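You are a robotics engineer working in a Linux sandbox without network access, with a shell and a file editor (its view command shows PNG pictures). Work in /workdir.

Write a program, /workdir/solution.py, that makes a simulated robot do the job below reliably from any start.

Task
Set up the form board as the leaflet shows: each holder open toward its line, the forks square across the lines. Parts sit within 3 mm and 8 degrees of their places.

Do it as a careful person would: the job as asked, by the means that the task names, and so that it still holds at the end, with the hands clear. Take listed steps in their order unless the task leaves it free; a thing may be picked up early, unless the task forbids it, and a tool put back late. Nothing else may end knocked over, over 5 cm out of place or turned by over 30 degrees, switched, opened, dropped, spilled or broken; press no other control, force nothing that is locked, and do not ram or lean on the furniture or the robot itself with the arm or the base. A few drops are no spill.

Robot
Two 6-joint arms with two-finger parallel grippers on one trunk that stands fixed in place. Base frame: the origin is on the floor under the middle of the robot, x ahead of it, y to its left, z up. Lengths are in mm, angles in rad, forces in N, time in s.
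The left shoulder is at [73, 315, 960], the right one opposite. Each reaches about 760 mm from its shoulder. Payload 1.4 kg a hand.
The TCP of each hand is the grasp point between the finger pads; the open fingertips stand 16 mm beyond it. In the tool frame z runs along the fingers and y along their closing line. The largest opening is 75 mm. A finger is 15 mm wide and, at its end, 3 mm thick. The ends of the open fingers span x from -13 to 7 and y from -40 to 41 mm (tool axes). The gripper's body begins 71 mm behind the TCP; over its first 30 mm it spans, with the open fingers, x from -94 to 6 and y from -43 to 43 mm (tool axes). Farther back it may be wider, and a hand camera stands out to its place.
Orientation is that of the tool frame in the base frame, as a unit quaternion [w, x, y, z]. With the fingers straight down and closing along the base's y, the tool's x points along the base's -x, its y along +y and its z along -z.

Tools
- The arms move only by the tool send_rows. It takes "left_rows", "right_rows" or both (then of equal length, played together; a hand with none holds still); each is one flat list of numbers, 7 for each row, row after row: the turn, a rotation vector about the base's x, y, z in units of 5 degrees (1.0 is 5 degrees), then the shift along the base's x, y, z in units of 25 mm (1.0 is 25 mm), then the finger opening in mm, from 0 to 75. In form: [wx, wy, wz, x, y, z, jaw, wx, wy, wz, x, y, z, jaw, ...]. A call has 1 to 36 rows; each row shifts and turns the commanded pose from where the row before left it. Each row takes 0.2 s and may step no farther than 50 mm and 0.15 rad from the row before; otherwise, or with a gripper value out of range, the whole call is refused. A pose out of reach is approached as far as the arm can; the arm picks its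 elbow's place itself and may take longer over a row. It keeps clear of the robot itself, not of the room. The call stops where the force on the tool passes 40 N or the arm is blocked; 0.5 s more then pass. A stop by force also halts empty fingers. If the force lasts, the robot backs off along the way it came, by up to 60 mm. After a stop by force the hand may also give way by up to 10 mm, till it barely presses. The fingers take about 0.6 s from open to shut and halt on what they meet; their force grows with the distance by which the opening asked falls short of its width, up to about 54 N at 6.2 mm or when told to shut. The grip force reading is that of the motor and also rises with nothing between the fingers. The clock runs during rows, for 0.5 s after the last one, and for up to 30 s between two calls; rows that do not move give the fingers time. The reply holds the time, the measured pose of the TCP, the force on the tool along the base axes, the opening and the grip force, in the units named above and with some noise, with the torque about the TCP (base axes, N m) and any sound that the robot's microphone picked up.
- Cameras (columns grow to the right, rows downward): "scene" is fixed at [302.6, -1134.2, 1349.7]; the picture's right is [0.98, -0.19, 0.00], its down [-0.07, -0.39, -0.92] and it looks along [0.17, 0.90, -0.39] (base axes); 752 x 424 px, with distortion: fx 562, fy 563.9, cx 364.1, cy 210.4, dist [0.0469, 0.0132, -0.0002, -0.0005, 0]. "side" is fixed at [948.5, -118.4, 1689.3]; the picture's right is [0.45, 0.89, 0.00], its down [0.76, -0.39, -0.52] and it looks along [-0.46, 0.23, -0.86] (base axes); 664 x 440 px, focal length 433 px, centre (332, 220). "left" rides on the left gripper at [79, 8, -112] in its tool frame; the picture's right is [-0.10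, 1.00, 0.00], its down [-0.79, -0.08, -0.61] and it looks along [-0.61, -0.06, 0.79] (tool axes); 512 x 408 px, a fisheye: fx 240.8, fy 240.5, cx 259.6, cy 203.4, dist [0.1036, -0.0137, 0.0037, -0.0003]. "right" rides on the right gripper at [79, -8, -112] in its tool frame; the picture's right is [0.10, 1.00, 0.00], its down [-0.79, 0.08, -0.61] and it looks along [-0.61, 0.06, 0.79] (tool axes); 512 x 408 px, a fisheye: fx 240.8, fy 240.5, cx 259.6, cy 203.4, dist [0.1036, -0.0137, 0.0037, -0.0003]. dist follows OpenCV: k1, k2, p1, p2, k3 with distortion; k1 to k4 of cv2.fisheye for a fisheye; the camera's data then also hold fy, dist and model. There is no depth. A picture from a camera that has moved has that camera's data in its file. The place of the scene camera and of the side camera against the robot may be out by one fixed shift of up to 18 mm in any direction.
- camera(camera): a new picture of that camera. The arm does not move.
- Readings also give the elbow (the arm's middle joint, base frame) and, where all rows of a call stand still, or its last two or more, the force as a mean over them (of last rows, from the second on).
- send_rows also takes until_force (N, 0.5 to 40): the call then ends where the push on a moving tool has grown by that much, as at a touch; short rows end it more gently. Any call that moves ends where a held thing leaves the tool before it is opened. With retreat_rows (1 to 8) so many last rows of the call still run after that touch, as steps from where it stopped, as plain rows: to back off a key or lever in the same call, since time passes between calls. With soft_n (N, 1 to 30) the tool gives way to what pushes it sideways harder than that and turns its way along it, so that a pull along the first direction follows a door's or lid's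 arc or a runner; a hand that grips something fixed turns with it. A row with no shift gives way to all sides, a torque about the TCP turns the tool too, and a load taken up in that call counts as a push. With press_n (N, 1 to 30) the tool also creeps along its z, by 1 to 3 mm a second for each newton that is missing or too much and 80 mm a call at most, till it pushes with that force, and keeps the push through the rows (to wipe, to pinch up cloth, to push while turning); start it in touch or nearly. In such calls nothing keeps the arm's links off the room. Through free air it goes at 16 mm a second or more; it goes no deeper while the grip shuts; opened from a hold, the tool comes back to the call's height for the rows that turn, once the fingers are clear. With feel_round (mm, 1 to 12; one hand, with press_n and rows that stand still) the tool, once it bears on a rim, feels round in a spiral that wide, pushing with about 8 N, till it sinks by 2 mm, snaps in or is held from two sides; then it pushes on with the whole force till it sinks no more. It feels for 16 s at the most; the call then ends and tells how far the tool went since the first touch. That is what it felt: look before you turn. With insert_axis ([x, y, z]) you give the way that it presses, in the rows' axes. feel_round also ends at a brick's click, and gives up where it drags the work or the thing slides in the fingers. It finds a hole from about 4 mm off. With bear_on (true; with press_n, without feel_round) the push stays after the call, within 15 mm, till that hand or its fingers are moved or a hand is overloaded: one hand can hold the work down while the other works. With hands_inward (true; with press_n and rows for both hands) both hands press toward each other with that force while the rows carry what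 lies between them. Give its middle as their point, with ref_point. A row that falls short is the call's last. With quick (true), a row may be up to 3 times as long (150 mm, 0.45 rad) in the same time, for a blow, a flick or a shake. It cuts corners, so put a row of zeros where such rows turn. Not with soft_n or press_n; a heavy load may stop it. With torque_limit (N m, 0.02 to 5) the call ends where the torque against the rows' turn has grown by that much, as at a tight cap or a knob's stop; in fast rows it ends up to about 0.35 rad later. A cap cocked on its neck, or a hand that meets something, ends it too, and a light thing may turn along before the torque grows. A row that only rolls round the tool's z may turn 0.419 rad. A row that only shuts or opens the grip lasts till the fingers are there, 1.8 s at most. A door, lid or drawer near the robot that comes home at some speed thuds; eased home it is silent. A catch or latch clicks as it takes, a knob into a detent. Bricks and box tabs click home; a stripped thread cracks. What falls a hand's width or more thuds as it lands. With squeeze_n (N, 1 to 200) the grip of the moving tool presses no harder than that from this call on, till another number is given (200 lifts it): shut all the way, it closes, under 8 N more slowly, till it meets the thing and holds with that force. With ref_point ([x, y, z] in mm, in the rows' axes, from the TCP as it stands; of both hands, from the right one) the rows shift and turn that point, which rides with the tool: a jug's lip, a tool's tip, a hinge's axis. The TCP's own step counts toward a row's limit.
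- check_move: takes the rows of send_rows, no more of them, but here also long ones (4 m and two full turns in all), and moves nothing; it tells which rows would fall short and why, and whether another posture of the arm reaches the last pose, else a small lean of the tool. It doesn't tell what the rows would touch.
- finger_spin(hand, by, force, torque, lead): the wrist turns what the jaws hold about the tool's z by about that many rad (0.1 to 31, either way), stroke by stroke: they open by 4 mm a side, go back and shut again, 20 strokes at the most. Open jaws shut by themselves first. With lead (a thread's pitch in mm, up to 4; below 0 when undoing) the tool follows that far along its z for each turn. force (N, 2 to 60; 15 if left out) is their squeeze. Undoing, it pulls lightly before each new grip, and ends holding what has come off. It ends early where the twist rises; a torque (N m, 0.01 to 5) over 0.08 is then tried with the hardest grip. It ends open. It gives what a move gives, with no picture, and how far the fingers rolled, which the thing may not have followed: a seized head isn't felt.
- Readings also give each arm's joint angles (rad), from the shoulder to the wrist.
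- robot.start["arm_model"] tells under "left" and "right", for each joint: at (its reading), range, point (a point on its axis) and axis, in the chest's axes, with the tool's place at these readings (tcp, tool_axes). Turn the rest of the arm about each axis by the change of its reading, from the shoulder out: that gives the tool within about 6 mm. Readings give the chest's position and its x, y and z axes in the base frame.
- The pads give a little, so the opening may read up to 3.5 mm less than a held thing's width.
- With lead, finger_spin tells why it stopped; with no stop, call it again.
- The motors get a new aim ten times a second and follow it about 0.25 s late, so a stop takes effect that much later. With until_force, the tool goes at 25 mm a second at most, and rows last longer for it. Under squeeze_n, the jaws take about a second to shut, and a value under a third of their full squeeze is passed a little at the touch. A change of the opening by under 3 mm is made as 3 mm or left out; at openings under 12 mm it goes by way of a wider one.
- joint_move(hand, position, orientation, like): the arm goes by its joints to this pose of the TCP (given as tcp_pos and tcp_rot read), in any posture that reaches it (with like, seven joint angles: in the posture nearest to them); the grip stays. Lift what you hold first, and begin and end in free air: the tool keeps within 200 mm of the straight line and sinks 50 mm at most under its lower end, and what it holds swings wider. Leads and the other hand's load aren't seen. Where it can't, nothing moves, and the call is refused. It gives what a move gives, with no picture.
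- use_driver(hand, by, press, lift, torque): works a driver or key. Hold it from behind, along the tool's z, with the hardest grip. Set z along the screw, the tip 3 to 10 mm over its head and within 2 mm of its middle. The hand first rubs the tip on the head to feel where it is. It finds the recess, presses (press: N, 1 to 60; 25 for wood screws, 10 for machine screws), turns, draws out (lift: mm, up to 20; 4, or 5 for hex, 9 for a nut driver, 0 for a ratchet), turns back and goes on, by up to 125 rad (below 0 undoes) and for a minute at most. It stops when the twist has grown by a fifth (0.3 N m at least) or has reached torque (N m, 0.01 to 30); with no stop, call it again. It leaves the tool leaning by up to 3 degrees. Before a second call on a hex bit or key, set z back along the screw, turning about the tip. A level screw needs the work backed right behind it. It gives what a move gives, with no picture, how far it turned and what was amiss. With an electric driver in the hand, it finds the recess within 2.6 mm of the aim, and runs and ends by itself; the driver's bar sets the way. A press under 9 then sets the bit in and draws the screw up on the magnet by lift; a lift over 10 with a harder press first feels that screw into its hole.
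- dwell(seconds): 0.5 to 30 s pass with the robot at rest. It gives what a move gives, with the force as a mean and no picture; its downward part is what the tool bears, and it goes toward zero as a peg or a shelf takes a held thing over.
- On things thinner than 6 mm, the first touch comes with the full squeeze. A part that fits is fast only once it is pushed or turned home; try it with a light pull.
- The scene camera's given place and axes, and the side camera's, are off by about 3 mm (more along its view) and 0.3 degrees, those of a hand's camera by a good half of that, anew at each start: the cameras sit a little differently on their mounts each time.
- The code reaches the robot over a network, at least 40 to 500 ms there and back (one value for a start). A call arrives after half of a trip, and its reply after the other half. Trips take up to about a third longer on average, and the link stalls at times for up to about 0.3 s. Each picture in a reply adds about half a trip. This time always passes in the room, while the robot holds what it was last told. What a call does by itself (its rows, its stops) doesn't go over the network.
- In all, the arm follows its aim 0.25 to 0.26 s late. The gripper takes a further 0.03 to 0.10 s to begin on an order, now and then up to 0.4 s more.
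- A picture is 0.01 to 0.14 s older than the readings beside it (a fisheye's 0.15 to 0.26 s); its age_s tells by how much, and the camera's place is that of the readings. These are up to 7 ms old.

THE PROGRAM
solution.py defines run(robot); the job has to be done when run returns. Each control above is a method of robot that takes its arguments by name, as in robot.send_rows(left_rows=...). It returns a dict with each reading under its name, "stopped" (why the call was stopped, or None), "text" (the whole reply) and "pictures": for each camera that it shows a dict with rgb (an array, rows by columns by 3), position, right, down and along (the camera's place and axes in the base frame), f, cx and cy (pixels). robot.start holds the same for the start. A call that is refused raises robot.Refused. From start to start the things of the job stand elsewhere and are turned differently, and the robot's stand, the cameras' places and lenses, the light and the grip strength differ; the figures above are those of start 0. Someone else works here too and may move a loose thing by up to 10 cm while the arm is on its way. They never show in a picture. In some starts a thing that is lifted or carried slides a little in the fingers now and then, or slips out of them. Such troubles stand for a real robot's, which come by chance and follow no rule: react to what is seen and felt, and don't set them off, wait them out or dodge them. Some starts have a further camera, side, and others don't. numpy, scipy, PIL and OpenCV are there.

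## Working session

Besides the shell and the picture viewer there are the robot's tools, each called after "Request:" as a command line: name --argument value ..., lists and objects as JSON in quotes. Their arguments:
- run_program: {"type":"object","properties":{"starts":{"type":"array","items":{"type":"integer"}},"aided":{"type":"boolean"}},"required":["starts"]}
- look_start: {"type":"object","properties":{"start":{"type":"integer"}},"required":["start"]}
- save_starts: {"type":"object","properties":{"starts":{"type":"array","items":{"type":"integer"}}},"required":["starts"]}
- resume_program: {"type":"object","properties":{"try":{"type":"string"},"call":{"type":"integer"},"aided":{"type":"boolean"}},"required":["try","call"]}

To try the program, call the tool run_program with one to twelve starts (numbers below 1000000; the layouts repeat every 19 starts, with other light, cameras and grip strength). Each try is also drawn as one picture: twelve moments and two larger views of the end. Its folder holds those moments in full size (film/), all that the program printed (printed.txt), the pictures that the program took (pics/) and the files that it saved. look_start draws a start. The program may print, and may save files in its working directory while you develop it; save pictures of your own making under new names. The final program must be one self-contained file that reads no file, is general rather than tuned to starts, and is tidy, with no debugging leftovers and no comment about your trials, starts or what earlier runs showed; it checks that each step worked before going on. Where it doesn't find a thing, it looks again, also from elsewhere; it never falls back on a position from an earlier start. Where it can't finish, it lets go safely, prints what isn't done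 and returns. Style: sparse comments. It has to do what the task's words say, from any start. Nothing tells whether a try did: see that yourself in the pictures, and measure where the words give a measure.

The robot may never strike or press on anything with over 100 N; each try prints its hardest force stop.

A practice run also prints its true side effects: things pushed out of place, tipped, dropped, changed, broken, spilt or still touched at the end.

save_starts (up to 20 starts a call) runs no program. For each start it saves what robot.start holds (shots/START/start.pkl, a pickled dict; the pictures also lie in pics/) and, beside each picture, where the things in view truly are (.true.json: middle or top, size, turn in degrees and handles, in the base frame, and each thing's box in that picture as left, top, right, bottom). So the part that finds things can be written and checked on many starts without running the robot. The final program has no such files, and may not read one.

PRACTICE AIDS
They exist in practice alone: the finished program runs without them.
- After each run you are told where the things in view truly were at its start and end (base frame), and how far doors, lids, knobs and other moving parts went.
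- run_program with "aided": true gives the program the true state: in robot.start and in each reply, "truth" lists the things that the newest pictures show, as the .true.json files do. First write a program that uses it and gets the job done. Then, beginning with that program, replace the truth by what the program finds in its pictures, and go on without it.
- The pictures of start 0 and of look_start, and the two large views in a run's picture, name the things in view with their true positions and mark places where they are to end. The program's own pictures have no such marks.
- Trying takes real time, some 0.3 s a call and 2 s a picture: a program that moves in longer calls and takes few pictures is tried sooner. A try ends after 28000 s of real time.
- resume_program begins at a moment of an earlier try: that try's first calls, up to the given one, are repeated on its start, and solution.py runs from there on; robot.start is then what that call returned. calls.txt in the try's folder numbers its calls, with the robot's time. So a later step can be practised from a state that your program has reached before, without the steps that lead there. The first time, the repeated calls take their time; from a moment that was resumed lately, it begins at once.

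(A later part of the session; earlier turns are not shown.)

```bash
cd /workdir && cat src/50_finding.py src/60_workplace.py
```

```text
# ---------------------------------------------------------------- what the pixels speak for

HUES = {"red": (1, 9), "orange": (23, 8), "yellow": (51, 10), "green": (127, 14), "blue": (230, 16)}


def ramp(x, a, b):
    return np.clip((x - a) / (b - a), 0, 1)


def disc(r):
    return cv2.getStructuringElement(cv2.MORPH_ELLIPSE, (2 * r + 1, 2 * r + 1))


def shrunk(mask, r):
    return cv2.erode(mask.astype(np.uint8), disc(r)) > 0


class Evidence:
    """Per pixel, from -100 to 100, how much it speaks for each colour being there instead of the bare station."""

    def __init__(self, view, solids, balls):
        lens, eye = view.lens, view.T[:3, 3].astype(np.float32)
        rays = (lens.grid[::2, ::2] @ view.T[:3, :3].T).astype(np.float32)
        hits = np.array([s.hit(eye, rays) for s in solids])
        far = np.minimum(hits.min(0), FAR)
        tag = np.where(far < FAR, np.array([s.tag for s in solids])[hits.argmin(0)], "")
        for ball in balls - eye:
            covered = (rays @ ball > np.sqrt(max(ball @ ball - 65 ** 2, 1))) & (far > norm(ball))
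            far[covered], tag[covered] = norm(ball), "arm"
        P = eye + rays * far[..., None]
        slack = int(np.clip(1.5 + 1.5 * np.sqrt(np.trace(view.doubt(carry(view.T, 250 * UP))[3:, 3:])), 2, 6))
        inside = lens.inside(np.stack(np.meshgrid(*map(np.arange, lens.size)), -1))
        free = inside & (view.hand == FAR)
        bench = lens.full((tag == "bench") & (P[..., 2] > TABLE - 1) & (np.abs(P[..., :2] - (120, 0)) < (320, 675)).all(-1))
        top = ((tag == "board") | (tag == "rack")) & (P[..., 2] > -0.1)
        ink = sample(INK, (P[..., :2] + INK_ORIGIN)[..., ::-1]) < slack * far / lens.focal[0]
        self.bench, top = shrunk(bench & free, slack), shrunk(lens.full(top) & free, slack)
        self.plain = top & ~lens.full(ink)
        self.open = lens.full(np.isin(tag, ("bench", "board", "rack", ""))) & free
        self.front = np.where(inside, np.minimum(lens.full(far), view.hand), 0).astype(np.uint16)

        whites = view.arm.whites or [np.full(3, view.white)]
        hue, saturation, value = cv2.split(cv2.cvtColor(view.rgb / np.median(whites, 0).astype(np.float32), cv2.COLOR_RGB2HSV))
        lit, strong = ramp(value, 0.03, 0.09), ramp(saturation, 0.44, 0.6)
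        member = {c: strong * ramp(np.abs((hue - h + 180) % 360 - 180), w + 6, w) for c, (h, w) in HUES.items()}
        maps = {c: lit * (2 * m - 1) for c, m in member.items()}
        maps["mat"] = ramp(saturation, 0.14, 0.24) * ramp(np.abs(hue - 162), 28, 18) * lit
        neutral = np.maximum(ramp(saturation, 0.25, 0.13), ramp(saturation * value, 0.05, 0.025))
        shade = 1 - value / (cv2.morphologyEx(value, cv2.MORPH_CLOSE, np.ones((17, 17))) + 0.01)
        wide_shade = 1 - value / (cv2.morphologyEx(value, cv2.MORPH_CLOSE, np.ones((49, 49))) + 0.01)

        def against_ground(could_be, on_top, on_ink=0.0):
            sure = np.where(self.bench, 1, np.where(self.plain, on_top, on_ink * top))
            return could_be * (1 + sure) - 1

        maps["white"] = against_ground(neutral * ramp(value, 0.14, 0.3), 0.9 * ramp(wide_shade, 0.07, 0.2) - 0.2)
        maps["black"] = against_ground(neutral * ramp(value, 0.38, 0.24), 1, 0.6)
        maps["steel"] = against_ground(np.maximum(neutral * (0.7 + 0.3 * ramp(value, 0.1, 0.2)), 0.6 * ramp(value, 0.25, 0.15)),
                                       1.7 * ramp(shade, 0.08, 0.26) - 0.7)
        maps["bore"] = 2 * ramp(shade, 0.15, 0.45) * ramp(value, 0.6, 0.4) - 1
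        self.maps = {c: (100 * m).astype(np.int8) for c, m in maps.items()}


class Patch:
    """A straightened cut-out of a picture round a point, on which poses of one part are scored."""

    def __init__(self, view, centre, radius, colour, things):
        self.view, self.colour, self.model = view, colour, MODELS[colour]
        self.eye, evidence = view.T[:3, 3], view.evidence
        to = centre - self.eye
        self.frame = pose(align(view.T[:3, 2], unit(to)) @ view.T[:3, :3], self.eye)
        self.focal = min(1.1 * view.lens.focal[0], 1.3 * norm(to))
        self.half = int(self.focal * radius / norm(to)) + 2
        xy = np.moveaxis(np.mgrid[-self.half:self.half + 1, -self.half:self.half + 1][::-1], 0, -1) / self.focal
        local = unit(np.dstack([xy, np.ones(xy.shape[:2])]))
        rays = local @ self.frame[:3, :3].T
        uv = view.lens.project(rays @ view.T[:3, :3]).astype(np.float32)

        def cut(image, how=cv2.INTER_LINEAR):
            return cv2.remap(image.astype(np.float32), uv, None, how)

        front, taken = cut(evidence.front, cv2.INTER_NEAREST), np.zeros(xy.shape[:2], bool)
        for model, T in things:
            near = norm(np.cross(rays, carry(T, model.middle) - self.eye)) < model.radius
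            if near.any():
                there = depth(model.solids, carry(inv(T), self.eye), rays[near] @ T[:3, :3])
                front[near] = np.minimum(front[near], there)
                taken[near] |= np.isfinite(there) & (model is self.model or colour in ("white", "black"))
        front[[0, -1]] = front[:, [0, -1]] = 0
        self.front = (cv2.erode(front, np.ones((2, 2))) * local[..., 2] + 2.5).astype(np.float32).ravel()
        taken = ~shrunk(~taken, 2)
        maps = np.array([cut(evidence.maps[c]) / 100 for c in (colour, "steel", "bore")])
        maps = np.where(taken, np.minimum(maps, 0), maps)

        self.image = view.rgb
        image = np.log(cut(self.image) + 40)
        gx, gy = (cv2.Sobel(image, cv2.CV_32F, *d) / 8 for d in ((1, 0), (0, 1)))
        field = np.dstack([(gy * gy - gx * gx).mean(2), -2 * (gx * gy).mean(2)])
        size = np.sqrt(norm(field)) + 1e-6
        weight = ramp(size, 0.006, 0.04) * (size / cv2.dilate(size, np.ones((3, 3)))) ** 1.5
        own = np.maximum(cut(evidence.bench | evidence.plain), ramp(cv2.dilate(maps[0], disc(2)), 0, 0.6))
        if colour in HUES:
            own = np.maximum(ramp(cv2.dilate(maps[0], disc(2)), 0, 0.6), 0.5 * own)
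        field *= (weight * (0.3 + 0.7 * own) * ~taken / size ** 2)[..., None]
        self.maps = [np.ravel([cv2.GaussianBlur(m, (0, 0), s) for m in maps]) for s in (0.5, 1.3)]
        self.fields = [(cv2.GaussianBlur(field, (0, 0), s) * gain).reshape(-1, 2) for s, gain in ((0.7, 1.2), (1.8, 1.7))]
        self.worth = min((240 / norm(to)) ** 2, 1.3)

    def measure(self, T, coarse=0):
        """Per pose: the evidence inside the outline, that of the edges, and how much of the part is in sight."""
        t, side = self.model.templates, 2 * self.half + 1
        M = (inv(self.frame) @ T).astype(np.float32)
        R, p = np.swapaxes(M[:, :3, :3], 1, 2), M[:, None, :3, 3]
        k = (-(R @ (M[:, :3, :3] @ self.model.middle + M[:, :3, 3])[..., None])[..., 0] @ SIGHTS.T).argmax(1)

        def place(P):
            X = P @ R + p
            xy = X[..., :2] / np.maximum(X[..., 2:], 1)
            at = np.clip(xy * np.float32(self.focal) + np.float32(self.half + 0.5), 0, side - 1).astype(np.int32)
            index = at[..., 1] * side + at[..., 0]
            return xy, index, X[..., 2] < self.front[index]

        _, index, seen = place(t.spots[k])
        area = t.areas[k] * seen
        inside = (area * self.maps[coarse][index + t.tags[k] * side * side]).sum(1)
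        xy, index, seen = place(t.points[k])
        along = t.along[k] @ R
        dx, dy = (along[..., i] - along[..., 2] * xy[..., i] for i in (0, 1))
        length, field = np.hypot(dx, dy) + 1e-9, self.fields[coarse][index]
        match = np.maximum((field[..., 0] * (dx * dx - dy * dy) + field[..., 1] * 2 * dx * dy) / length, 0)
        edges = ((match - 0.2 * length) * seen * t.weights[k]).sum(1)
        return inside * self.model.boost, edges * self.model.boost, area.sum(1) / t.areas[k].sum(1)


def match(patches, T, coarse=0):
    total = sum(p.worth * (inside + 0.6 * edges) for p in patches for inside, edges, _ in [p.measure(T, coarse)])
    return total / sum(p.worth for p in patches)


# ---------------------------------------------------------------- fitting a part's pose

def support_gap(model, T, solids):
    """How far the part is above what could bear it; below zero it is sunk in."""
    P = carry(T, model.few_points)
    gap = distance(solids, P)
    sunk = (gap < 0) & (P[..., 2] > -17) & (model.few_points[:, 2] < -0.5)
    if sunk.any():
        gap[sunk] = np.maximum(gap[sunk], 6 - HOLES.query(P[sunk][:, :2], distance_upper_bound=20)[0])
    return gap.min(-1)


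def moved_about(T, centre, step):
    """Poses turned about a point of theirs and shifted, both in the outer frame's axes."""
    R, at = rot(step[..., :3]) @ T[..., :3, :3], carry(T, centre) + step[..., 3:]
    return pose(R, at - R @ centre)


def climb(score, T, centre, spread, random, counts, coarse_rounds, brood=14):
    """Improves the best poses by shrinking random steps; score takes poses and whether the search is still coarse."""
    value = score(T, 1)
    for k, count in enumerate(counts):
        T = T[np.argsort(-value)[:count]]
        steps = random.normal(size=(len(T), brood + 2 * k, 6)) * spread * 0.75 ** k
        steps *= random.random(steps.shape) < 0.6
        steps[:, 0] = 0
        tried = moved_about(T[:, None], centre, steps)
        values = score(tried.reshape(-1, 4, 4), int(k < coarse_rounds)).reshape(len(T), -1)
        T, value = tried[np.arange(len(T)), values.argmax(1)], values.max(1)
    order = np.argsort(-value)
    return T[order], value[order]


def distinct(model, T, count):
    kept = [0]
    for k in range(1, len(T)):
        if len(kept) < count and model.apart(T[kept], T[k])[1].min() > 0.45:
            kept.append(k)
    return kept


def edge_pulls(patch, T, reach):
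    """Least-squares rows that pull the part's edges onto the picture's, for a step as in moved_about."""
    view, model = patch.view, patch.model
    edge = model.outline(carry(inv(T), patch.eye))
    X = carry(inv(patch.frame) @ T, edge.points)
    at = np.clip(X[:, :2] / X[:, 2:] * patch.focal + patch.half + 0.5, 0, 2 * patch.half).astype(int)
    seen = X[:, 2] < patch.front[at @ (1, 2 * patch.half + 1)] - 1
    W, along = carry(T, edge.points[seen]), edge.along[seen] @ T[:3, :3].T
    uv = view.project(W)
    tangent = view.project(W + along) - uv
    n = unit(tangent)[:, ::-1] * (1, -1)
    steps = np.arange(-reach - 1, reach + 1.1, 0.5)
    profile = sample(patch.image, uv[:, None] + steps[:, None] * n[:, None])
    slope = norm(profile[:, 2:] - profile[:, :-2])
    offset, height, _ = peak(slope * np.exp(-0.3 * (steps[1:-1] / reach) ** 2), steps[1:-1])
    good = height > 4
    weight = (ramp(height, 2, 14) * np.sqrt(np.minimum(norm(tangent) / 4, 1)) * (0.6 + 0.4 * edge.rim[seen]))[good]
    W, uv, n, offset = W[good], uv[good], n[good], offset[good]
    slopes = np.stack([((view.project(W + 0.01 * d) - uv) * n).sum(1) / 0.01 for d in np.eye(3)], 1)
    rows = np.c_[np.cross(W - carry(T, model.centre), slopes), slopes, offset]
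    return rows * (weight / 0.6 / (1 + (offset / (0.5 * reach)) ** 2))[:, None]


def polish(patches, T, prior, pulls=None):
    """Fits the edges to below a pixel. prior is the covariance of T; pulls gives further rows for a pose."""
    model, start, root = patches[0].model, T, np.linalg.inv(np.linalg.cholesky(prior))
    for reach in (2.5, 2, 2, 1.5, 1.5):
        gone = np.r_[rotvec(T[:3, :3] @ start[:3, :3].T), carry(T, model.centre) - carry(start, model.centre)]
        rows = [np.c_[root, -root @ gone]] + ([pulls(T)] if pulls else [])
        for patch in patches:
            reduced = np.linalg.qr(np.vstack([edge_pulls(patch, T, reach), np.zeros((7, 7))]), mode="r")[:6]
            centre = carry(T, model.centre)
            sight = np.r_[0, 0, 0, unit(centre - patch.eye)] * 0.012 * norm(centre - patch.eye)
            noise = np.diag([1e-4] * 3 + [0.02] * 3) + np.outer(sight, sight)
            if patch is not patches[-1]:
                noise += patch.view.doubt(centre) + patches[-1].view.doubt(centre)
            rows.append(np.linalg.solve(np.linalg.cholesky(np.eye(6) + reduced[:, :6] @ noise @ reduced[:, :6].T), reduced))
        A = np.vstack(rows)
        covariance = np.linalg.inv(A[:, :6].T @ A[:, :6])
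        T = moved_about(T, model.centre, covariance @ A[:, :6].T @ A[:, 6])
    return T, covariance


def hole_of(model, T):
    """The pose in which the part would sit if its pins are in holes now, else None."""
    tips = carry(T, model.pins - PIN_LENGTH * UP)
    gap, k = HOLES.query(tips[:, :2])
    if gap.max() > 5 or tips[:, 2].max() > -5 or T[2, 2] < 0.95 or len(set(k)) < len(k):
        return None
    holes = HOLE_MARKS[k] * (1, 1, 0)
    way = holes[1] - holes[0] if len(k) > 1 else T[:3, 0]
    return pose(rot(UP * np.arctan2(way[1], way[0])), holes.mean(0))


def resting_pulls(model, solids):
    """Rows for polish that keep a part on what bears it, or in its holes."""
    def pulls(T):
        seat, lever = hole_of(model, T), T[:3, 3] - carry(T, model.centre)
        rows, lean = [], np.cross(T[:3, 2], UP)
        if seat is not None:
            rows += [np.r_[np.cross(lever, d), d, d @ (seat - T)[:3, 3]] / s for d, s in zip(np.eye(3), (0.5, 0.5, 3))]
        else:
            gap = support_gap(model, T, solids)
            rows.append(np.r_[0, 0, 0, UP, -gap] / (0.7 + 0.25 * gap ** 2))
        if seat is not None or T[2, 2] > np.cos(0.14):
            spread = 0.008 if seat is not None else 0.006 + 2 * lean @ lean
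            rows += [np.r_[d, 0, 0, 0, d @ lean] / spread for d in np.eye(3)[:2]]
        return np.array(rows)
    return pulls


def seeds_near(model, centre, random, count=1500):
    R = Rotation.random(count, random_state=random).as_matrix()
    R[::5] = rot(UP * random.uniform(0, 2 * PI, (len(R[::5]), 1)))
    scatter = {"post": 7, "fork": 4}.get(model.kind, 4)
    seeds = [pose(R, centre + random.normal(size=(count, 3)) * scatter - R @ model.centre)]
    if len(model.pins) == 1:
        yaws = rot(UP * np.arange(0, PI, 0.15 if model.symmetry else 9)[:, None])
        seeds += [pose(yaws, (*HOLES.data[k], 0)) for k in HOLES.query_ball_point(centre[:2], 25)]
    return np.concatenate(seeds + [T[None] for _, T in PLACES if norm(T[:2, 3] - centre[:2]) < 25])


def blobs(view, colour):
    """Rays through the middles of the patches of a colour, and how far the station lies behind them."""
    e = view.evidence
    mask = cv2.morphologyEx(((e.maps[colour] > 25) & e.open).astype(np.uint8), cv2.MORPH_CLOSE, disc(1))
    count, labels, _, middles = cv2.connectedComponentsWithStats(cv2.morphologyEx(mask, cv2.MORPH_OPEN, disc(1)))
    pixels = np.bincount(labels[e.maps[colour] > 62], minlength=count)
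    rays, eye = view.rays(middles[1:]), view.T[:3, 3]
    reach = eye[2] / np.maximum(-rays[:, 2], 1e-3)
    area = pixels[1:] * (reach / view.lens.focal[0]) ** 2
    keep = (reach < 520) & (area > (50 if colour == "black" else 110)) & (area < 9000)
    return rays[keep], reach[keep]

# ---------------------------------------------------------------- getting about and looking

class Unfinished(Exception):
    pass


class Workplace:
    """The arms and what is known of the bench."""

    def __init__(self, robot):
        self.robot = robot
        self.arms = [Arm(robot, "right"), Arm(robot, "left")]
        self.parts, self.views, self.failed_poses, self.leaflet = [], [], [], None
        self.solids, self.station, self.grounds = [], None, {}
        self.random, self.numbers = np.random.default_rng(1), itertools.count()

    def other(self, arm):
        return self.arms[arm is self.arms[0]]

    def set_station(self):
        arm = self.arms[0]
        self.solids = [BENCH] + STATION + [SHOULDER_PLATE.moved(arm.root(arm.x) @ shift(-arm.root_in_base))]
        self.solids += [] if self.leaflet is None else [LEAFLET.moved(self.leaflet)]
        self.station = Ground([([s], np.eye(4)) for s in self.solids])
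        self.grounds = {}

    def things(self, without=None):
        return [(p.model, p.T) for p in self.parts if p is not without and p.T is not None]

    def ground(self, without=None):
        things = self.things(without)
        key = b"".join(T.tobytes() for _, T in things)
        if key not in self.grounds:
            self.grounds = dict(list(self.grounds.items())[-1:])
            self.grounds[key] = Ground([(m.solids, T) for m, T in things], self.station)
        return self.grounds[key]

    def room(self, arm, q, ground, jaw, load=None, other=None):
        """The least room that the arm has in postures q, with a load given as points in the tool's frame."""
        tool, links = arm.links(q)
        near = finger_points(jaw) if load is None else np.vstack([finger_points(jaw), load])
        room = np.minimum(ground.room(carry(tool, near)).min(-1), ground.room(carry(tool, BODY_POINTS)).min(-1) - 4)
        room = np.minimum(room, ground.link_room(links[..., 5:, :]).min(-1))
        bulk = arm.bulk(q)
        if self.leaflet is None:
            room = np.minimum(room, LEAFLET_ZONE.distance(bulk).min(-1) - 45)
        there = self.other(arm).bulk(self.other(arm).q if other is None else other)
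        return np.minimum(room, norm(bulk[..., None, :] - there).min((-1, -2)) - 105)

    def parked(self, arm):
        return inverse(arm.side, pose(rot(UP * 0.9 * arm.side) @ rot((0, -0.25, 0)) @ FINGERS_DOWN, (200, 260 * arm.side, 40)))

    def postures(self, arm, count, heights=(95, 230)):
        """Random postures with the hand over the bench, fingers roughly down."""
        u = self.random.uniform
        n = 6 * count
        yaw, reach = u(-1.5, 1.5, n), np.sqrt(u(140 ** 2, 560 ** 2, n))
        R = rot(UP * yaw[:, None]) @ rot(np.c_[u(-0.5, 0.5, n), u(-0.8, 0.35, n), np.zeros(n)])
        R = R @ rot(UP * u(-1.8, 1.8, (n, 1))) @ FINGERS_DOWN
        p = arm.root(arm.x)[:3, 3] * (1, 1, 0) + np.c_[reach * np.cos(yaw), reach * np.sin(yaw), u(*heights, n)]
        q = arm.solve(pose(R, p), rough=True)
        return q[(joint_room(q) > 0.12) & (p[:, 0] > -260)][:count]

    def route(self, arm, goal, load=None, ground=None):
        """Postures that lead to the goal through free air, or None."""
        ground, jaw = ground or self.ground(), arm.jaw
        ends = np.array([arm.q, goal])
        need = self.room(arm, ends, ground, jaw, load) - 1

        def spare(stops):
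            stops = [arm.q] + list(stops) + [goal]
            q = np.vstack([np.linspace(a, b, int(np.abs(b - a).max() / 0.025) + 2) for a, b in zip(stops[:-1], stops[1:])])
            from_ends = norm(arm.links(q)[0][:, None, :3, 3] - arm.links(ends)[0][:, :3, 3])
            return (self.room(arm, q, ground, jaw, load) - np.minimum((need + 0.1 * from_ends).min(1), 14)).min()

        options = [[]]
        for height in (30, 70, 120):
            lifted = arm.solve(shift(UP * height) @ arm.links(ends)[0], rough=True)
            lifted = [q for q in lifted if joint_room(q) > 0.03]
            options += [[q] for q in lifted] + [lifted]
        via = self.postures(arm, 400, (110, 300))
        via = via[np.argsort(norm((via[:, None] - ends) * (1, 1, 1, 0.6, 0.5, 0.3)).sum(1))[:25]]
        options += [[q] for q in via] + [lifted[:1] + [q] + lifted[1:] for q in via[:12]]
        return next((stops + [goal] for stops in options if spare(stops) >= 0), None)

    def go(self, arm, goal, **options):
        """Moves an empty hand to a posture, the other arm out of the way first."""
        self.park(self.other(arm))
        stops = self.route(arm, goal)
        if stops is not None:
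            arm.travel(stops, **options)
        return stops is not None

    def park(self, arm):
        if np.abs(arm.q - self.parked(arm)).max() > 0.1:
            stops = self.route(arm, self.parked(arm))
            if stops is None:
                raise Unfinished(f"the {arm.name} arm has no free way back")
            arm.travel(stops)

    def look(self, arm, reply=None):
        view = arm.look(self.things(), reply=reply)
        view.balls, view.number = self.other(arm).bulk(self.other(arm).q), next(self.numbers)
        if view.sure:
            self.views = self.views[-45:] + [view]
        return view

    def find_board(self):
        """Finds the board in a start picture, or else from postures high over the bench."""
        tries = [(arm, None) for arm in self.arms]
        tries += [(arm, (r, yaw)) for arm in self.arms for r in (300, 380) for yaw in (0.8, 0.4, 1.1)]
        for arm, where in tries:
            if where:
                other = self.other(arm)
                other.travel([self.parked(other)])
                R = rot(-UP * arm.side * where[1])
                arm.travel([inverse(arm.side, pose(R @ rot((0, -0.2, 0)) @ FINGERS_DOWN, R @ (where[0], 0, 20)))])
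            if arm.look(reply=None if where else self.robot.start).placed:
                self.other(arm).adopt(arm)
                return self.set_station()
        raise Unfinished("the board was not found")

    def sight(self, arm, cameras, P, ground):
        """How well each camera pose shows each point, from 0 to 1."""
        X = carry(inv(cameras), P)
        uv, reach = arm.lens.project(X), norm(X)
        at = np.clip(uv.astype(int), 0, arm.lens.size - 1)
        rays = unit(cameras[:, None, :3, 3] - P)
        seen = arm.lens.inside(uv, 25) & arm.open_view[at[..., 1], at[..., 0]] & ground.in_sight(P, rays)
        return seen * np.minimum((270 / reach) ** 2, 1) * np.clip(rays[..., 2] * 2.2 - 0.45, 0, 1)

    def viewpoints(self, arm, count=500, heights=(95, 230)):
        q = self.postures(arm, count, heights)
        q = q[self.room(arm, q, self.ground(), 75, other=self.parked(self.other(arm))) > 19]
        return q, arm.links(q)[0] @ arm.mount(arm.x)

    def go_and_look(self, arm, q, worth):
        """Looks from the best posture that can be reached."""
        detour = (np.abs(q - arm.q) * (1, 1, 1, 0.7, 0.7, 0.5)).max(1)
        for k in np.argsort(-worth / (1 + 0.25 * detour))[:6]:
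            if worth[k] > 0 and self.go(arm, q[k], jaw=75):
                return self.look(arm)

    def survey(self, P, need, least=3.0, most=12):
        """Takes pictures till the points have been seen as well as needed, as far as they can be."""
        need = need * np.ones(len(P))
        for arm in sorted(self.arms, key=lambda a: -np.abs(a.q - self.parked(a)).max()):
            mine = arm.side * (P[:, 1] - (self.arms[0].root(self.arms[0].x)[1, 3] + 300)) > -60
            for _ in range(most):
                q, cameras = self.viewpoints(arm)
                if len(arm.fixes) < 2:
                    worth = self.sight(arm, cameras, HOLE_MARKS + (0, 0, 5), self.ground()).sum(1) * least
                else:
                    worth = np.minimum(self.sight(arm, cameras, P[mine], self.ground()), np.minimum(need[mine], 0.7)).sum(1)
                if not len(q) or worth.max() < least:
                    break
                view = self.go_and_look(arm, q, worth)
                if view and view.sure:
                    need = np.maximum(need - np.minimum(self.sight(arm, view.T[None], P, self.ground())[0], 0.7), 0)

    def bench_points(self, step=28):
        P = np.stack(np.meshgrid(np.arange(-195, 320, step), np.arange(-620, 621, step), [0.0]), -1).reshape(-1, 3)
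        P[:, 2] = self.station.top(P) + 12
        reach = np.min([norm((P - a.root(a.x)[:3, 3])[:, :2]) for a in self.arms], axis=0)
        return P[(P[:, 2] < 14) & (P[:, 2] > TABLE) & (reach < 740)]
```

```bash
cd /workdir && cat src/65_lookout.py src/70_planning.py
```

```text
# ---------------------------------------------------------------- keeping track of the parts

Fit = collections.namedtuple("Fit", "T covariance value inside edges lead")


class Part:
    def __init__(self, colour, fit, since):
        self.colour, self.model, self.since, self.failures = colour, MODELS[colour], since, 0
        self.take(fit)

    def take(self, fit):
        self.fit, self.T = fit, fit.T

    @property
    def centre(self):
        return carry(self.T, self.model.centre)


class Lookout(Workplace):
    def read_views(self, views):
        for view in views:
            view.evidence = Evidence(view, self.solids, view.balls)

    def find_leaflet(self):
        """Lays the leaflet's foot where no picture shows the mat, with mat round it."""
        cells = np.stack(np.meshgrid(np.arange(100, 500, 3.0), np.arange(-480, 480, 3.0), [TABLE], indexing="ij"), -1)[:, :, 0]
        mat = np.zeros(cells.shape[:2], np.float32)
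        for view in self.views:
            seen = view.evidence.maps["mat"] * view.evidence.bench / np.float32(100)
            uv = view.project(cells)
            mat += sample(seen, uv) * view.lens.inside(uv) * (norm(cells - view.T[:3, 3]) < 600)
        mat = cv2.GaussianBlur(ramp(mat, 0.3, 1), (0, 0), 1)

        def border(out):
            return np.array([(-out, y, 0) for y in np.linspace(-210, 210, 43)]
                            + [(x, s * (210 + out), 0) for s in (1, -1) for x in np.arange(0, 90, 6)])

        def score(T):
            def seen(P):
                return sample(mat, ((carry(T, P)[..., :2] - cells[0, 0, :2]) / 3)[..., ::-1]).mean(1)
            return seen(border(5)) + seen(border(16)) - 2 * seen(border(-5)) - 2 * seen(border(-25) + (10, 0, 0))

        best, spread = np.array([230, 0, 0.0]), np.array([90, 170, 0.45])
        for k in range(7):
            tried = best + self.random.uniform(-1, 1, (3000 if k else 12000, 3)) * spread * 0.45 ** k
            T = pose(rot(UP * tried[:, 2:]), tried * (1, 1, 0))
            value = score(T)
            best = tried[value.argmax()]
        if value.max() > 0.6:
            self.leaflet = T[value.argmax()]
            self.set_station()
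        return value.max()

    def best_views(self, views, centre, things, count=4):
        """The pictures that show a place best, from different sides, oldest first."""
        P = centre + 9 * np.vstack([np.eye(3), -np.eye(3)[:2], np.zeros(3)])
        rays = unit(np.array([v.T[:3, 3] for v in views]) - centre)
        worth = np.array([self.shown(v, P, things).mean() ** 2 * min((230 / norm(v.T[:3, 3] - centre)) ** 2, 1.3) for v in views])
        chosen, least = [], 0.12 * worth.max()
        while len(chosen) < count and worth.max() > least:
            chosen.append(worth.argmax())
            worth *= np.clip(angle(rays, rays[chosen[-1]]) / 0.6, 0.3, 1)
            worth[chosen] = 0
        return [views[k] for k in sorted(chosen)]

    @staticmethod
    def shown(view, P, things=()):
        at = np.clip(np.rint(view.project(P)).astype(int), 0, view.lens.size - 1)
        return view.unhidden(P, things) & (view.evidence.front[at[..., 1], at[..., 0]] > norm(P - view.T[:3, 3]) - 3)

    def fit(self, colour, centre, views, things, guess=None, search=False):
        """The pose of a part near a place: searched among all poses, or only near a guess."""
        model = MODELS[colour]
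        patches = [Patch(v, centre, model.radius + norm(model.middle - model.centre) + 18, colour, things) for v in views]
        bearing = [s for s in self.solids if s.distance(centre) < model.radius + 25]

        def score(T, coarse=0):
            gap = support_gap(model, T, bearing)
            unlikely = np.minimum(0.03 * np.maximum(gap - 1.5, 0), 0.4) + 0.06 * np.maximum(-gap - 1.5, 0)
            return match(patches, T, coarse) - unlikely * (0.4 if coarse else 1)

        if guess is None or search:
            T = seeds_near(model, centre, self.random)
            T, _ = climb(score, T, model.centre, np.repeat([0.3, 4], 3), self.random, (90, 50, 30, 16, 8, 5), 4)
            best = T[distinct(model, T, 3)] if guess is None else np.array([T[0], guess])
            T = np.concatenate([best[1:], best[0] @ model.lookalikes])
            T, value = climb(score, T, model.centre, np.repeat([0.12, 2.5], 3), self.random, (26, 14, 8, 6, 5, 4), 2, 24)
        else:
            T, value = climb(score, guess[None], model.centre, np.repeat([0.06, 2], 3), self.random, (1,) * 6, 2, 50)
        rivals = [k for k in distinct(model, T, 3) if value[k] > value[0] - 0.2]
        prior = np.diag(np.repeat([0.08, 4.0], 3) ** 2)
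        fits = [polish(patches, T[k], prior, resting_pulls(model, bearing)) for k in rivals]
        values = np.maximum(score(np.array([f[0] for f in fits])), value[rivals] - 0.03)
        best = values.argmax()
        inside, edges, seen = sum(p.worth * np.array(p.measure(fits[best][0][None]))[:, 0] for p in patches)
        lead = values[best] - np.max(np.delete(values, best), initial=values[best] - 0.25)
        return Fit(*fits[best], values[best], inside / (seen + 0.05), edges / (seen + 0.05), lead)

    def candidates(self, colour, views):
        """Places where patches of a colour in the pictures agree, with their votes."""
        found = [(v.T[:3, 3], ray, reach) for v in views for ray, reach in zip(*blobs(v, colour))]
        if not found:
            return []
        heights = np.arange(-10, {"orange": 36, "black": 14}.get(colour, 24), 3.0)
        P = np.array([eye + np.outer(reach + heights / ray[2], ray) for eye, ray, reach in found])
        above = P[..., 2] - self.station.top(P)
        votes, weight = np.zeros(P.shape[:2]), np.full(P.shape[:2], 0.3)
        for v in views:
            worth = self.shown(v, P) * np.minimum((260 / norm(P - v.T[:3, 3])) ** 2, 1)
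            votes += worth * sample(cv2.blur(v.evidence.maps[colour] / np.float32(100), (5, 5)), v.project(P))
            weight += worth
        votes = votes / weight - 0.002 * np.abs(above - 18) - 2 * ((above < 2) | (above > 70))
        best = votes.argmax(1)
        return sorted(((votes[i, k], P[i, k], found[i][0]) for i, k in enumerate(best)), key=lambda c: -c[0])

    def explained(self, P, eye):
        """Whether a known part lies on the line from the eye through the point."""
        rays = unit(P + 2.5 * np.vstack([np.eye(3), -np.eye(3)]) - eye)
        return any(np.isfinite(depth(m.solids, carry(inv(T), eye), rays @ T[:3, :3])).any()
                   for m, T in self.things() if norm(np.cross(rays[0], carry(T, m.middle) - eye)) < m.radius + 5)

    def missing(self, colour):
        return STOCK[colour] - sum(p.colour == colour for p in self.parts)

    def detect(self, views, colours):
        """Adds the parts of these colours that the pictures show and that are not known yet."""
        for colour in colours:
            tried = []
            for vote, P, eye in self.candidates(colour, views):
                if vote < 0.08 or len(tried) > 12 or (self.missing(colour) <= 0 and vote < 0.4):
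                    break
                if self.explained(P, eye) or any(norm(P - Q) < 9 for Q in tried):
                    continue
                tried.append(P)
                chosen = self.best_views(views, P, self.things())
                fit = chosen and self.fit(colour, P, chosen, self.things())
                if fit and self.believable(colour, fit):
                    self.parts.append(Part(colour, fit, views[0].number))
                elif fit:
                    print("  no", colour, P.round(), round(vote, 2), np.array(fit[2:]))

    def believable(self, colour, fit):
        model = MODELS[colour]
        mine = carry(fit.T, model.few_points)
        overlap = max((np.mean(distance(m.solids, carry(inv(T), mine)) < -1) for m, T in self.things()), default=0)
        return fit.value > 0.3 and fit.inside + 0.6 * fit.edges > 0.36 and overlap < 0.1

    def refit(self, part, search=False):
        things = self.things(part)
        views = self.best_views([v for v in self.views if v.number >= part.since], part.centre, things)
        if views:
            part.take(self.fit(part.colour, part.centre, views, things, part.T, search))

    def take_stock(self):
        """Reads the first round of pictures: the leaflet's place, then the parts."""
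        for view in self.views:
            view.arm.replace(view, [])
        self.read_views(self.views)
        print("leaflet", self.find_leaflet())
        self.read_views(self.views)
        self.detect(self.views, ["red", "blue", "yellow", "green", "orange", "black", "white"])
        for view in self.views:
            view.arm.replace(view, self.things())
        for part in self.parts:
            self.refit(part, search=part.fit.lead < 0.12)

# ---------------------------------------------------------------- grasps and moves

Grasps = collections.namedtuple("Grasps", "tools widths costs")
Hold = collections.namedtuple("Hold", "arm part H width")
Step = collections.namedtuple("Step", "cost part arm grasp pick opening target")
PAD_MIDDLE = np.array([1.0, 0, 6])
PAD = np.array([(x, 0, z) for z in np.arange(-11, 15.0, 2) for x in np.arange(5.5, -3 - 0.71 * (15.5 - z), -2)])
ACROSS = {"y": np.eye(3), "x": rot((0, 0, PI / 2)), "z": rot((PI / 2, 0, 0))}
# per kind: the closing direction, the width, where the pads' middle may lie (x, y, z) and an extra cost
GRIPS = {"holder": [("y", 35.6, ((-9, 0, 9), [0], (12, 16)), 0), ("x", 45.6, ([0], (-13, 0, 13), (7, 12)), 0.7),
                    ("z", 23.3, ((0, 8, 15), (-13, 13), [12]), 1.2), ("z", 29.3, ([-20], (-11, 11), [15]), 1.5)],
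         "nest": [("y", 24, ([0], [0], (12, 17, 22)), 0)],
         "post": [("y", 13, ([0], [0], (16, 24, 32, 40)), 0)],
         "fork": [("y", 13.6, ((-5, 0, 5), [0], (7, 10, 12)), 0), ("x", 26.4, ([0], [0], (4, 8)), 1.5)]}
# per kind: which way of the part points down when it lies still, and about how many more moves it then needs
RESTS = {"holder": [((0, 0, -1), 1), ((0, 0.67, -0.74), 1), ((0, -0.67, -0.74), 1), ((-1, 0, 0), 2), ((0, 1, 0), 2), ((0, -1, 0), 2)],
         "nest": [((1, 0, 0), 2)], "post": [((1, 0, 0), 2)], "fork": [((0, 1, 0.05), 3), ((1, 0, -0.1), 2)]}


@functools.cache
def grasps_of(model):
    """Tool poses in the part's frame at which both pads bear on it."""
    found = []
    for across, width, points, extra in GRIPS[model.kind]:
        flips = (0, PI) if model.symmetry == 1 else (0,)
        for p, flip, pitch in itertools.product(itertools.product(*points), flips, rad(np.arange(-180, 180, 7.5))):
            G = pose(ACROSS[across] @ rot(UP * flip) @ rot((0, pitch, 0)) @ FINGERS_DOWN, p) @ shift(-PAD_MIDDLE)
            x, y, z = carry(inv(G), model.points).T
            behind_finger = (np.abs(y) > width / 2 + 1) & (z < 17.5) & (x < 8.5) & (x > -5 - np.minimum(15.5 - z, 60))
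            if z.min() < -56 or (behind_finger.any() and model is not POST):
                continue
            borne = min((distance(model.solids, carry(G, PAD + (0, s * (width / 2 - 0.8), 0))) < 0) @ np.where(PAD[:, 2] > 0, 4, 1.5)
                        for s in (1, -1))
            if borne > 40:
                found.append((G, width, extra + 50 / borne))
    return Grasps(*map(np.array, zip(*found)))


@functools.cache
def rests_of(model):
    facets = ConvexHull(model.hull).equations
    best = [facets[(facets[:, :3] @ unit(down)).argmax()] for down, _ in RESTS[model.kind]]
    return [(pose(align(f[:3], -UP), -f[3] * UP), moves) for f, (_, moves) in zip(best, RESTS[model.kind])]


def spins(model, T):
    """The poses that are the same as T for this part."""
    if model.symmetry == 0 and abs(T[2, 2]) < 0.99:
        T = T @ turn(UP * np.arctan2(T[2, 1], T[2, 0]))
    return T @ turn(UP * np.linspace(0, 2 * PI, model.symmetry or 24, endpoint=False)[:, None])


def way_up(tool):
    """The steepest direction in which the open fingers can leave a part."""
    return unit(UP - tool[..., 2:3, 1] * tool[..., :3, 1])


def span(model, tools):
    return 2 * np.abs(carry(inv(tools), model.hull)[..., 1]).max(-1)


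class Planner(Lookout):
    def strain(self, arm, tools, spans, ground, picking):
        """How awkward each tool pose is (inf if it can't be used), and the opening to use there."""
        cost, opening = np.full(len(tools), np.inf), np.zeros(len(tools))
        k = np.flatnonzero((tools[:, 2, 2] < -0.3) & (np.abs(tools[:, 2, 1]) < 0.8))
        for bad_arm, bad in self.failed_poses:
            if bad_arm is arm:
                k = k[norm(untwist(inv(bad) @ tools[k]) * np.repeat([1 / 0.2, 1 / 12], 3)) > 1] if len(k) else k
        if len(k):
            q = arm.solve(shift(way_up(tools[k]) * np.array([0, 35, 75])[:, None, None]) @ tools[k], rough=True)
            slack = joint_room(q)
            ok = slack[:2].min(0) > 0.045
            k, q, slack = k[ok], q[0, ok], slack[:, ok]
        if not len(k):
            return cost, opening
        T = tools[k]
        links = arm.links(q)[1][:, 5:]
        room = np.minimum(ground.room(carry(T, BODY_POINTS)).min(1) - 3, ground.link_room(links).min(1))
        base = (0.7 * ramp(slack[:2].min(0), 0.3, 0.045) + 0.5 * (slack[2] < 0.03) + 0.04 * np.maximum(12 - room, 0) ** 2
                + 0.6 * angle(T[:, :3, 2], -UP) ** 2 + 1.5 * T[:, 2, 1] ** 2)
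        k, T, base = k[room >= 3], T[room >= 3], base[room >= 3]

        def finger_room(jaw):
            aside = np.sign(FINGERS[:, 1:2]) * (jaw[:, None, None] / 2 * T[:, None, :3, 1])
            return ground.room(carry(T, FINGERS) + aside + 3 * UP).min(1, initial=99)

        shut = finger_room(spans[k])
        for gap, extra in ((22, 0), (11, 0.8)) if picking else ((12, 0), (7, 0.5)):
            jaw = np.minimum(spans[k] + gap, 75)
            room = np.minimum(shut, finger_room(jaw))
            value = np.where(room >= 3, base + extra + 0.07 * np.maximum(8 - room, 0) ** 2, np.inf)
            opening[k] = np.where(value < cost[k], jaw, opening[k])
            cost[k] = np.minimum(value, cost[k])
        return cost, opening

    def options(self, arm, model, T, grasps, ground, picking, askew=False):
        """For each grasp on the part at T: its cost, the tool's pose and the opening. Askew, the fingers straighten the part."""
        poses = spins(model, T)
        if askew:
            poses = moved_about(poses[:, None], model.centre, 0.3 * np.vstack([np.eye(6)[:3], -np.eye(6)[:3]])).reshape(-1, 4, 4)
        tools = poses[:, None] @ grasps
        spans = np.broadcast_to(span(model, grasps) + 0.3 * model.radius * askew, tools.shape[:2])
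        cost, opening = (x.reshape(spans.shape) for x in self.strain(arm, tools.reshape(-1, 4, 4), spans.ravel(), ground, picking))
        best = cost.argmin(0), np.arange(len(grasps))
        return cost[best], tools[best], opening[best]

    def is_free(self, model, T, ground, gap=3):
        P = carry(T, model.few_points)
        return ground.room(P + (np.maximum(P[:, 2:], self.station.top(P)[:, None] + gap + 1) - P[:, 2:]) * UP).min() >= gap

    def waysides(self, part, ground, count):
        """Poses in which the part could wait, each with a cost and about how many more moves it then needs."""
        model, found = part.model, []
        if len(model.pins) == 1:
            holes = SPARE_HOLES + [p[:2] for p in NEST_PLACES + POST_PLACES + FORK_PLACES] + HOLDER_HOLES
            seats = [place_pose((*h, yaw)) for h in holes for yaw in range(0, 180, 30 if model.symmetry else 180)]
        else:
            seats = [place_pose((x, y, yaw + more)) for x, y, yaw in HOLDER_PLACES.values() for more in (0, 180)]
        found = [(T, 0.0 if norm(T[:2, 3] - SPARE_HOLES).min() < 1 else 0.4, 1) for T in seats if self.is_free(model, T, ground, 6)]
        wanted, rests = len(found) + count, rests_of(model)
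        for _ in range(30 * count):
            rest, moves = rests[self.random.integers(len(rests))]
            T = turn(UP * self.random.uniform(0, 2 * PI)) @ rest
            at = self.random.uniform((-170, -470, 0), (90, 470, 0))
            at[2] = self.station.top(at)
            T = shift(at - carry(T, model.centre) * (1, 1, 0)) @ T
            P = carry(T, model.few_points)
            feet = P[P[:, 2] < at[2] + 3]
            level = np.abs(self.station.top(at + 1.3 * (P - at)) - at[2]).max() < 0.5 and TABLE - 1 < at[2] < 1
            if level and HOLES.query(feet[:, :2])[0].min() > 11 and self.is_free(model, T, ground, 12):
                found.append((T, 1.5 if T[2, 2] > 0.99 else 0.8, moves))
            if len(found) == wanted:
                break
        return found

    def picks(self, part, ground, hold=None):
        """Per arm: the grasps that can be had now, with their costs, tool poses and openings."""
        if hold:
            return {hold.arm: (inv(hold.H)[None], np.zeros(1), [None], [None])}
        grasps, found = grasps_of(part.model), {}
        for askew in (False, True):
            for arm in self.arms:
                cost, tools, openings = self.options(arm, part.model, part.T, grasps.tools, ground, True, askew)
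                k = np.flatnonzero(np.isfinite(cost))
                if len(k):
                    found[arm] = grasps.tools[k], (cost + grasps.costs)[k] + 3 * askew, tools[k], openings[k]
            if found:
                break
        return found

    def best_step(self, part, picks, target, ground):
        steps = [Step(np.inf, part, *[None] * 5)]
        for arm, (grasps, costs, tools, openings) in picks.items():
            total = costs + self.options(arm, part.model, target, grasps, ground, False)[0]
            k = total.argmin()
            steps.append(Step(total[k], part, arm, grasps[k], tools[k], openings[k], target))
        return min(steps, key=lambda s: s.cost)

    def some(self, costs, count):
        """Indices of a few cheap entries, not all alike."""
        order = np.argsort(costs + self.random.uniform(0, 2.5, len(costs)))[:count]
        return order[np.isfinite(costs[order])]

    def relay(self, part, goal, picks, ground, count):
        """The best first step by way of a wayside."""
        model, grasps, lasts = part.model, grasps_of(part.model), {}
        few = 60 if model.symmetry else 14
        picks = {arm: tuple(np.asarray(x)[k] for x in pick) for arm, pick in picks.items() for k in [self.some(pick[1], few)]}
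        for arm in self.arms:
            costs = self.options(arm, model, goal, grasps.tools, ground, False)[0] + grasps.costs
            k = self.some(costs, 2 * few)
            if len(k):
                lasts[arm] = grasps.tools[k], costs[k]
        best = Step(np.inf, part, *[None] * 5)
        for T, extra, moves in self.waysides(part, ground, count) if lasts else []:
            if part.T is not None and np.all(np.less(model.apart(T, part.T), (15, 0.3))):
                continue
            step = self.best_step(part, picks, T, ground)
            if step.cost + extra + 3 < best.cost:
                rest = min((costs + self.options(arm, model, T, tools, ground, True)[0]).min() for arm, (tools, costs) in lasts.items())
                far = min(norm((T[:3, 3] - arm.root(arm.x)[:3, 3])[:2]) for arm in lasts)
                total = step.cost + extra + 3 + min(rest, 8 + 6 * moves + abs(far - 380) / 60)
                best = min(best, step._replace(cost=total), key=lambda s: s.cost)
        return best

    def plan(self, parts, goal, hold=None):
        """The next step towards having one of the parts at the goal, or None."""
        steps, picks = [], {}
        for part in parts:
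            ground = self.ground(part)
            if self.is_free(part.model, goal, ground, 1.5):
                picks[part] = self.picks(part, ground, hold)
                steps.append(self.best_step(part, picks[part], goal, ground))
        steps = [s._replace(cost=s.cost + 2 * s.part.failures) for s in steps]
        easiest = sorted((p for p in picks if picks[p]), key=lambda p: min(x[1].min() for x in picks[p].values()) + 2 * p.failures)
        for part, count, good in [(p, 50, 5) for p in easiest[:1]] + [(p, 250, 17) for p in easiest[:2]]:
            if min(s.cost for s in steps) > good:
                steps.append(self.relay(part, goal, picks[part], self.ground(part), count))
        return min((s for s in steps if np.isfinite(s.cost)), key=lambda s: s.cost, default=None)
```

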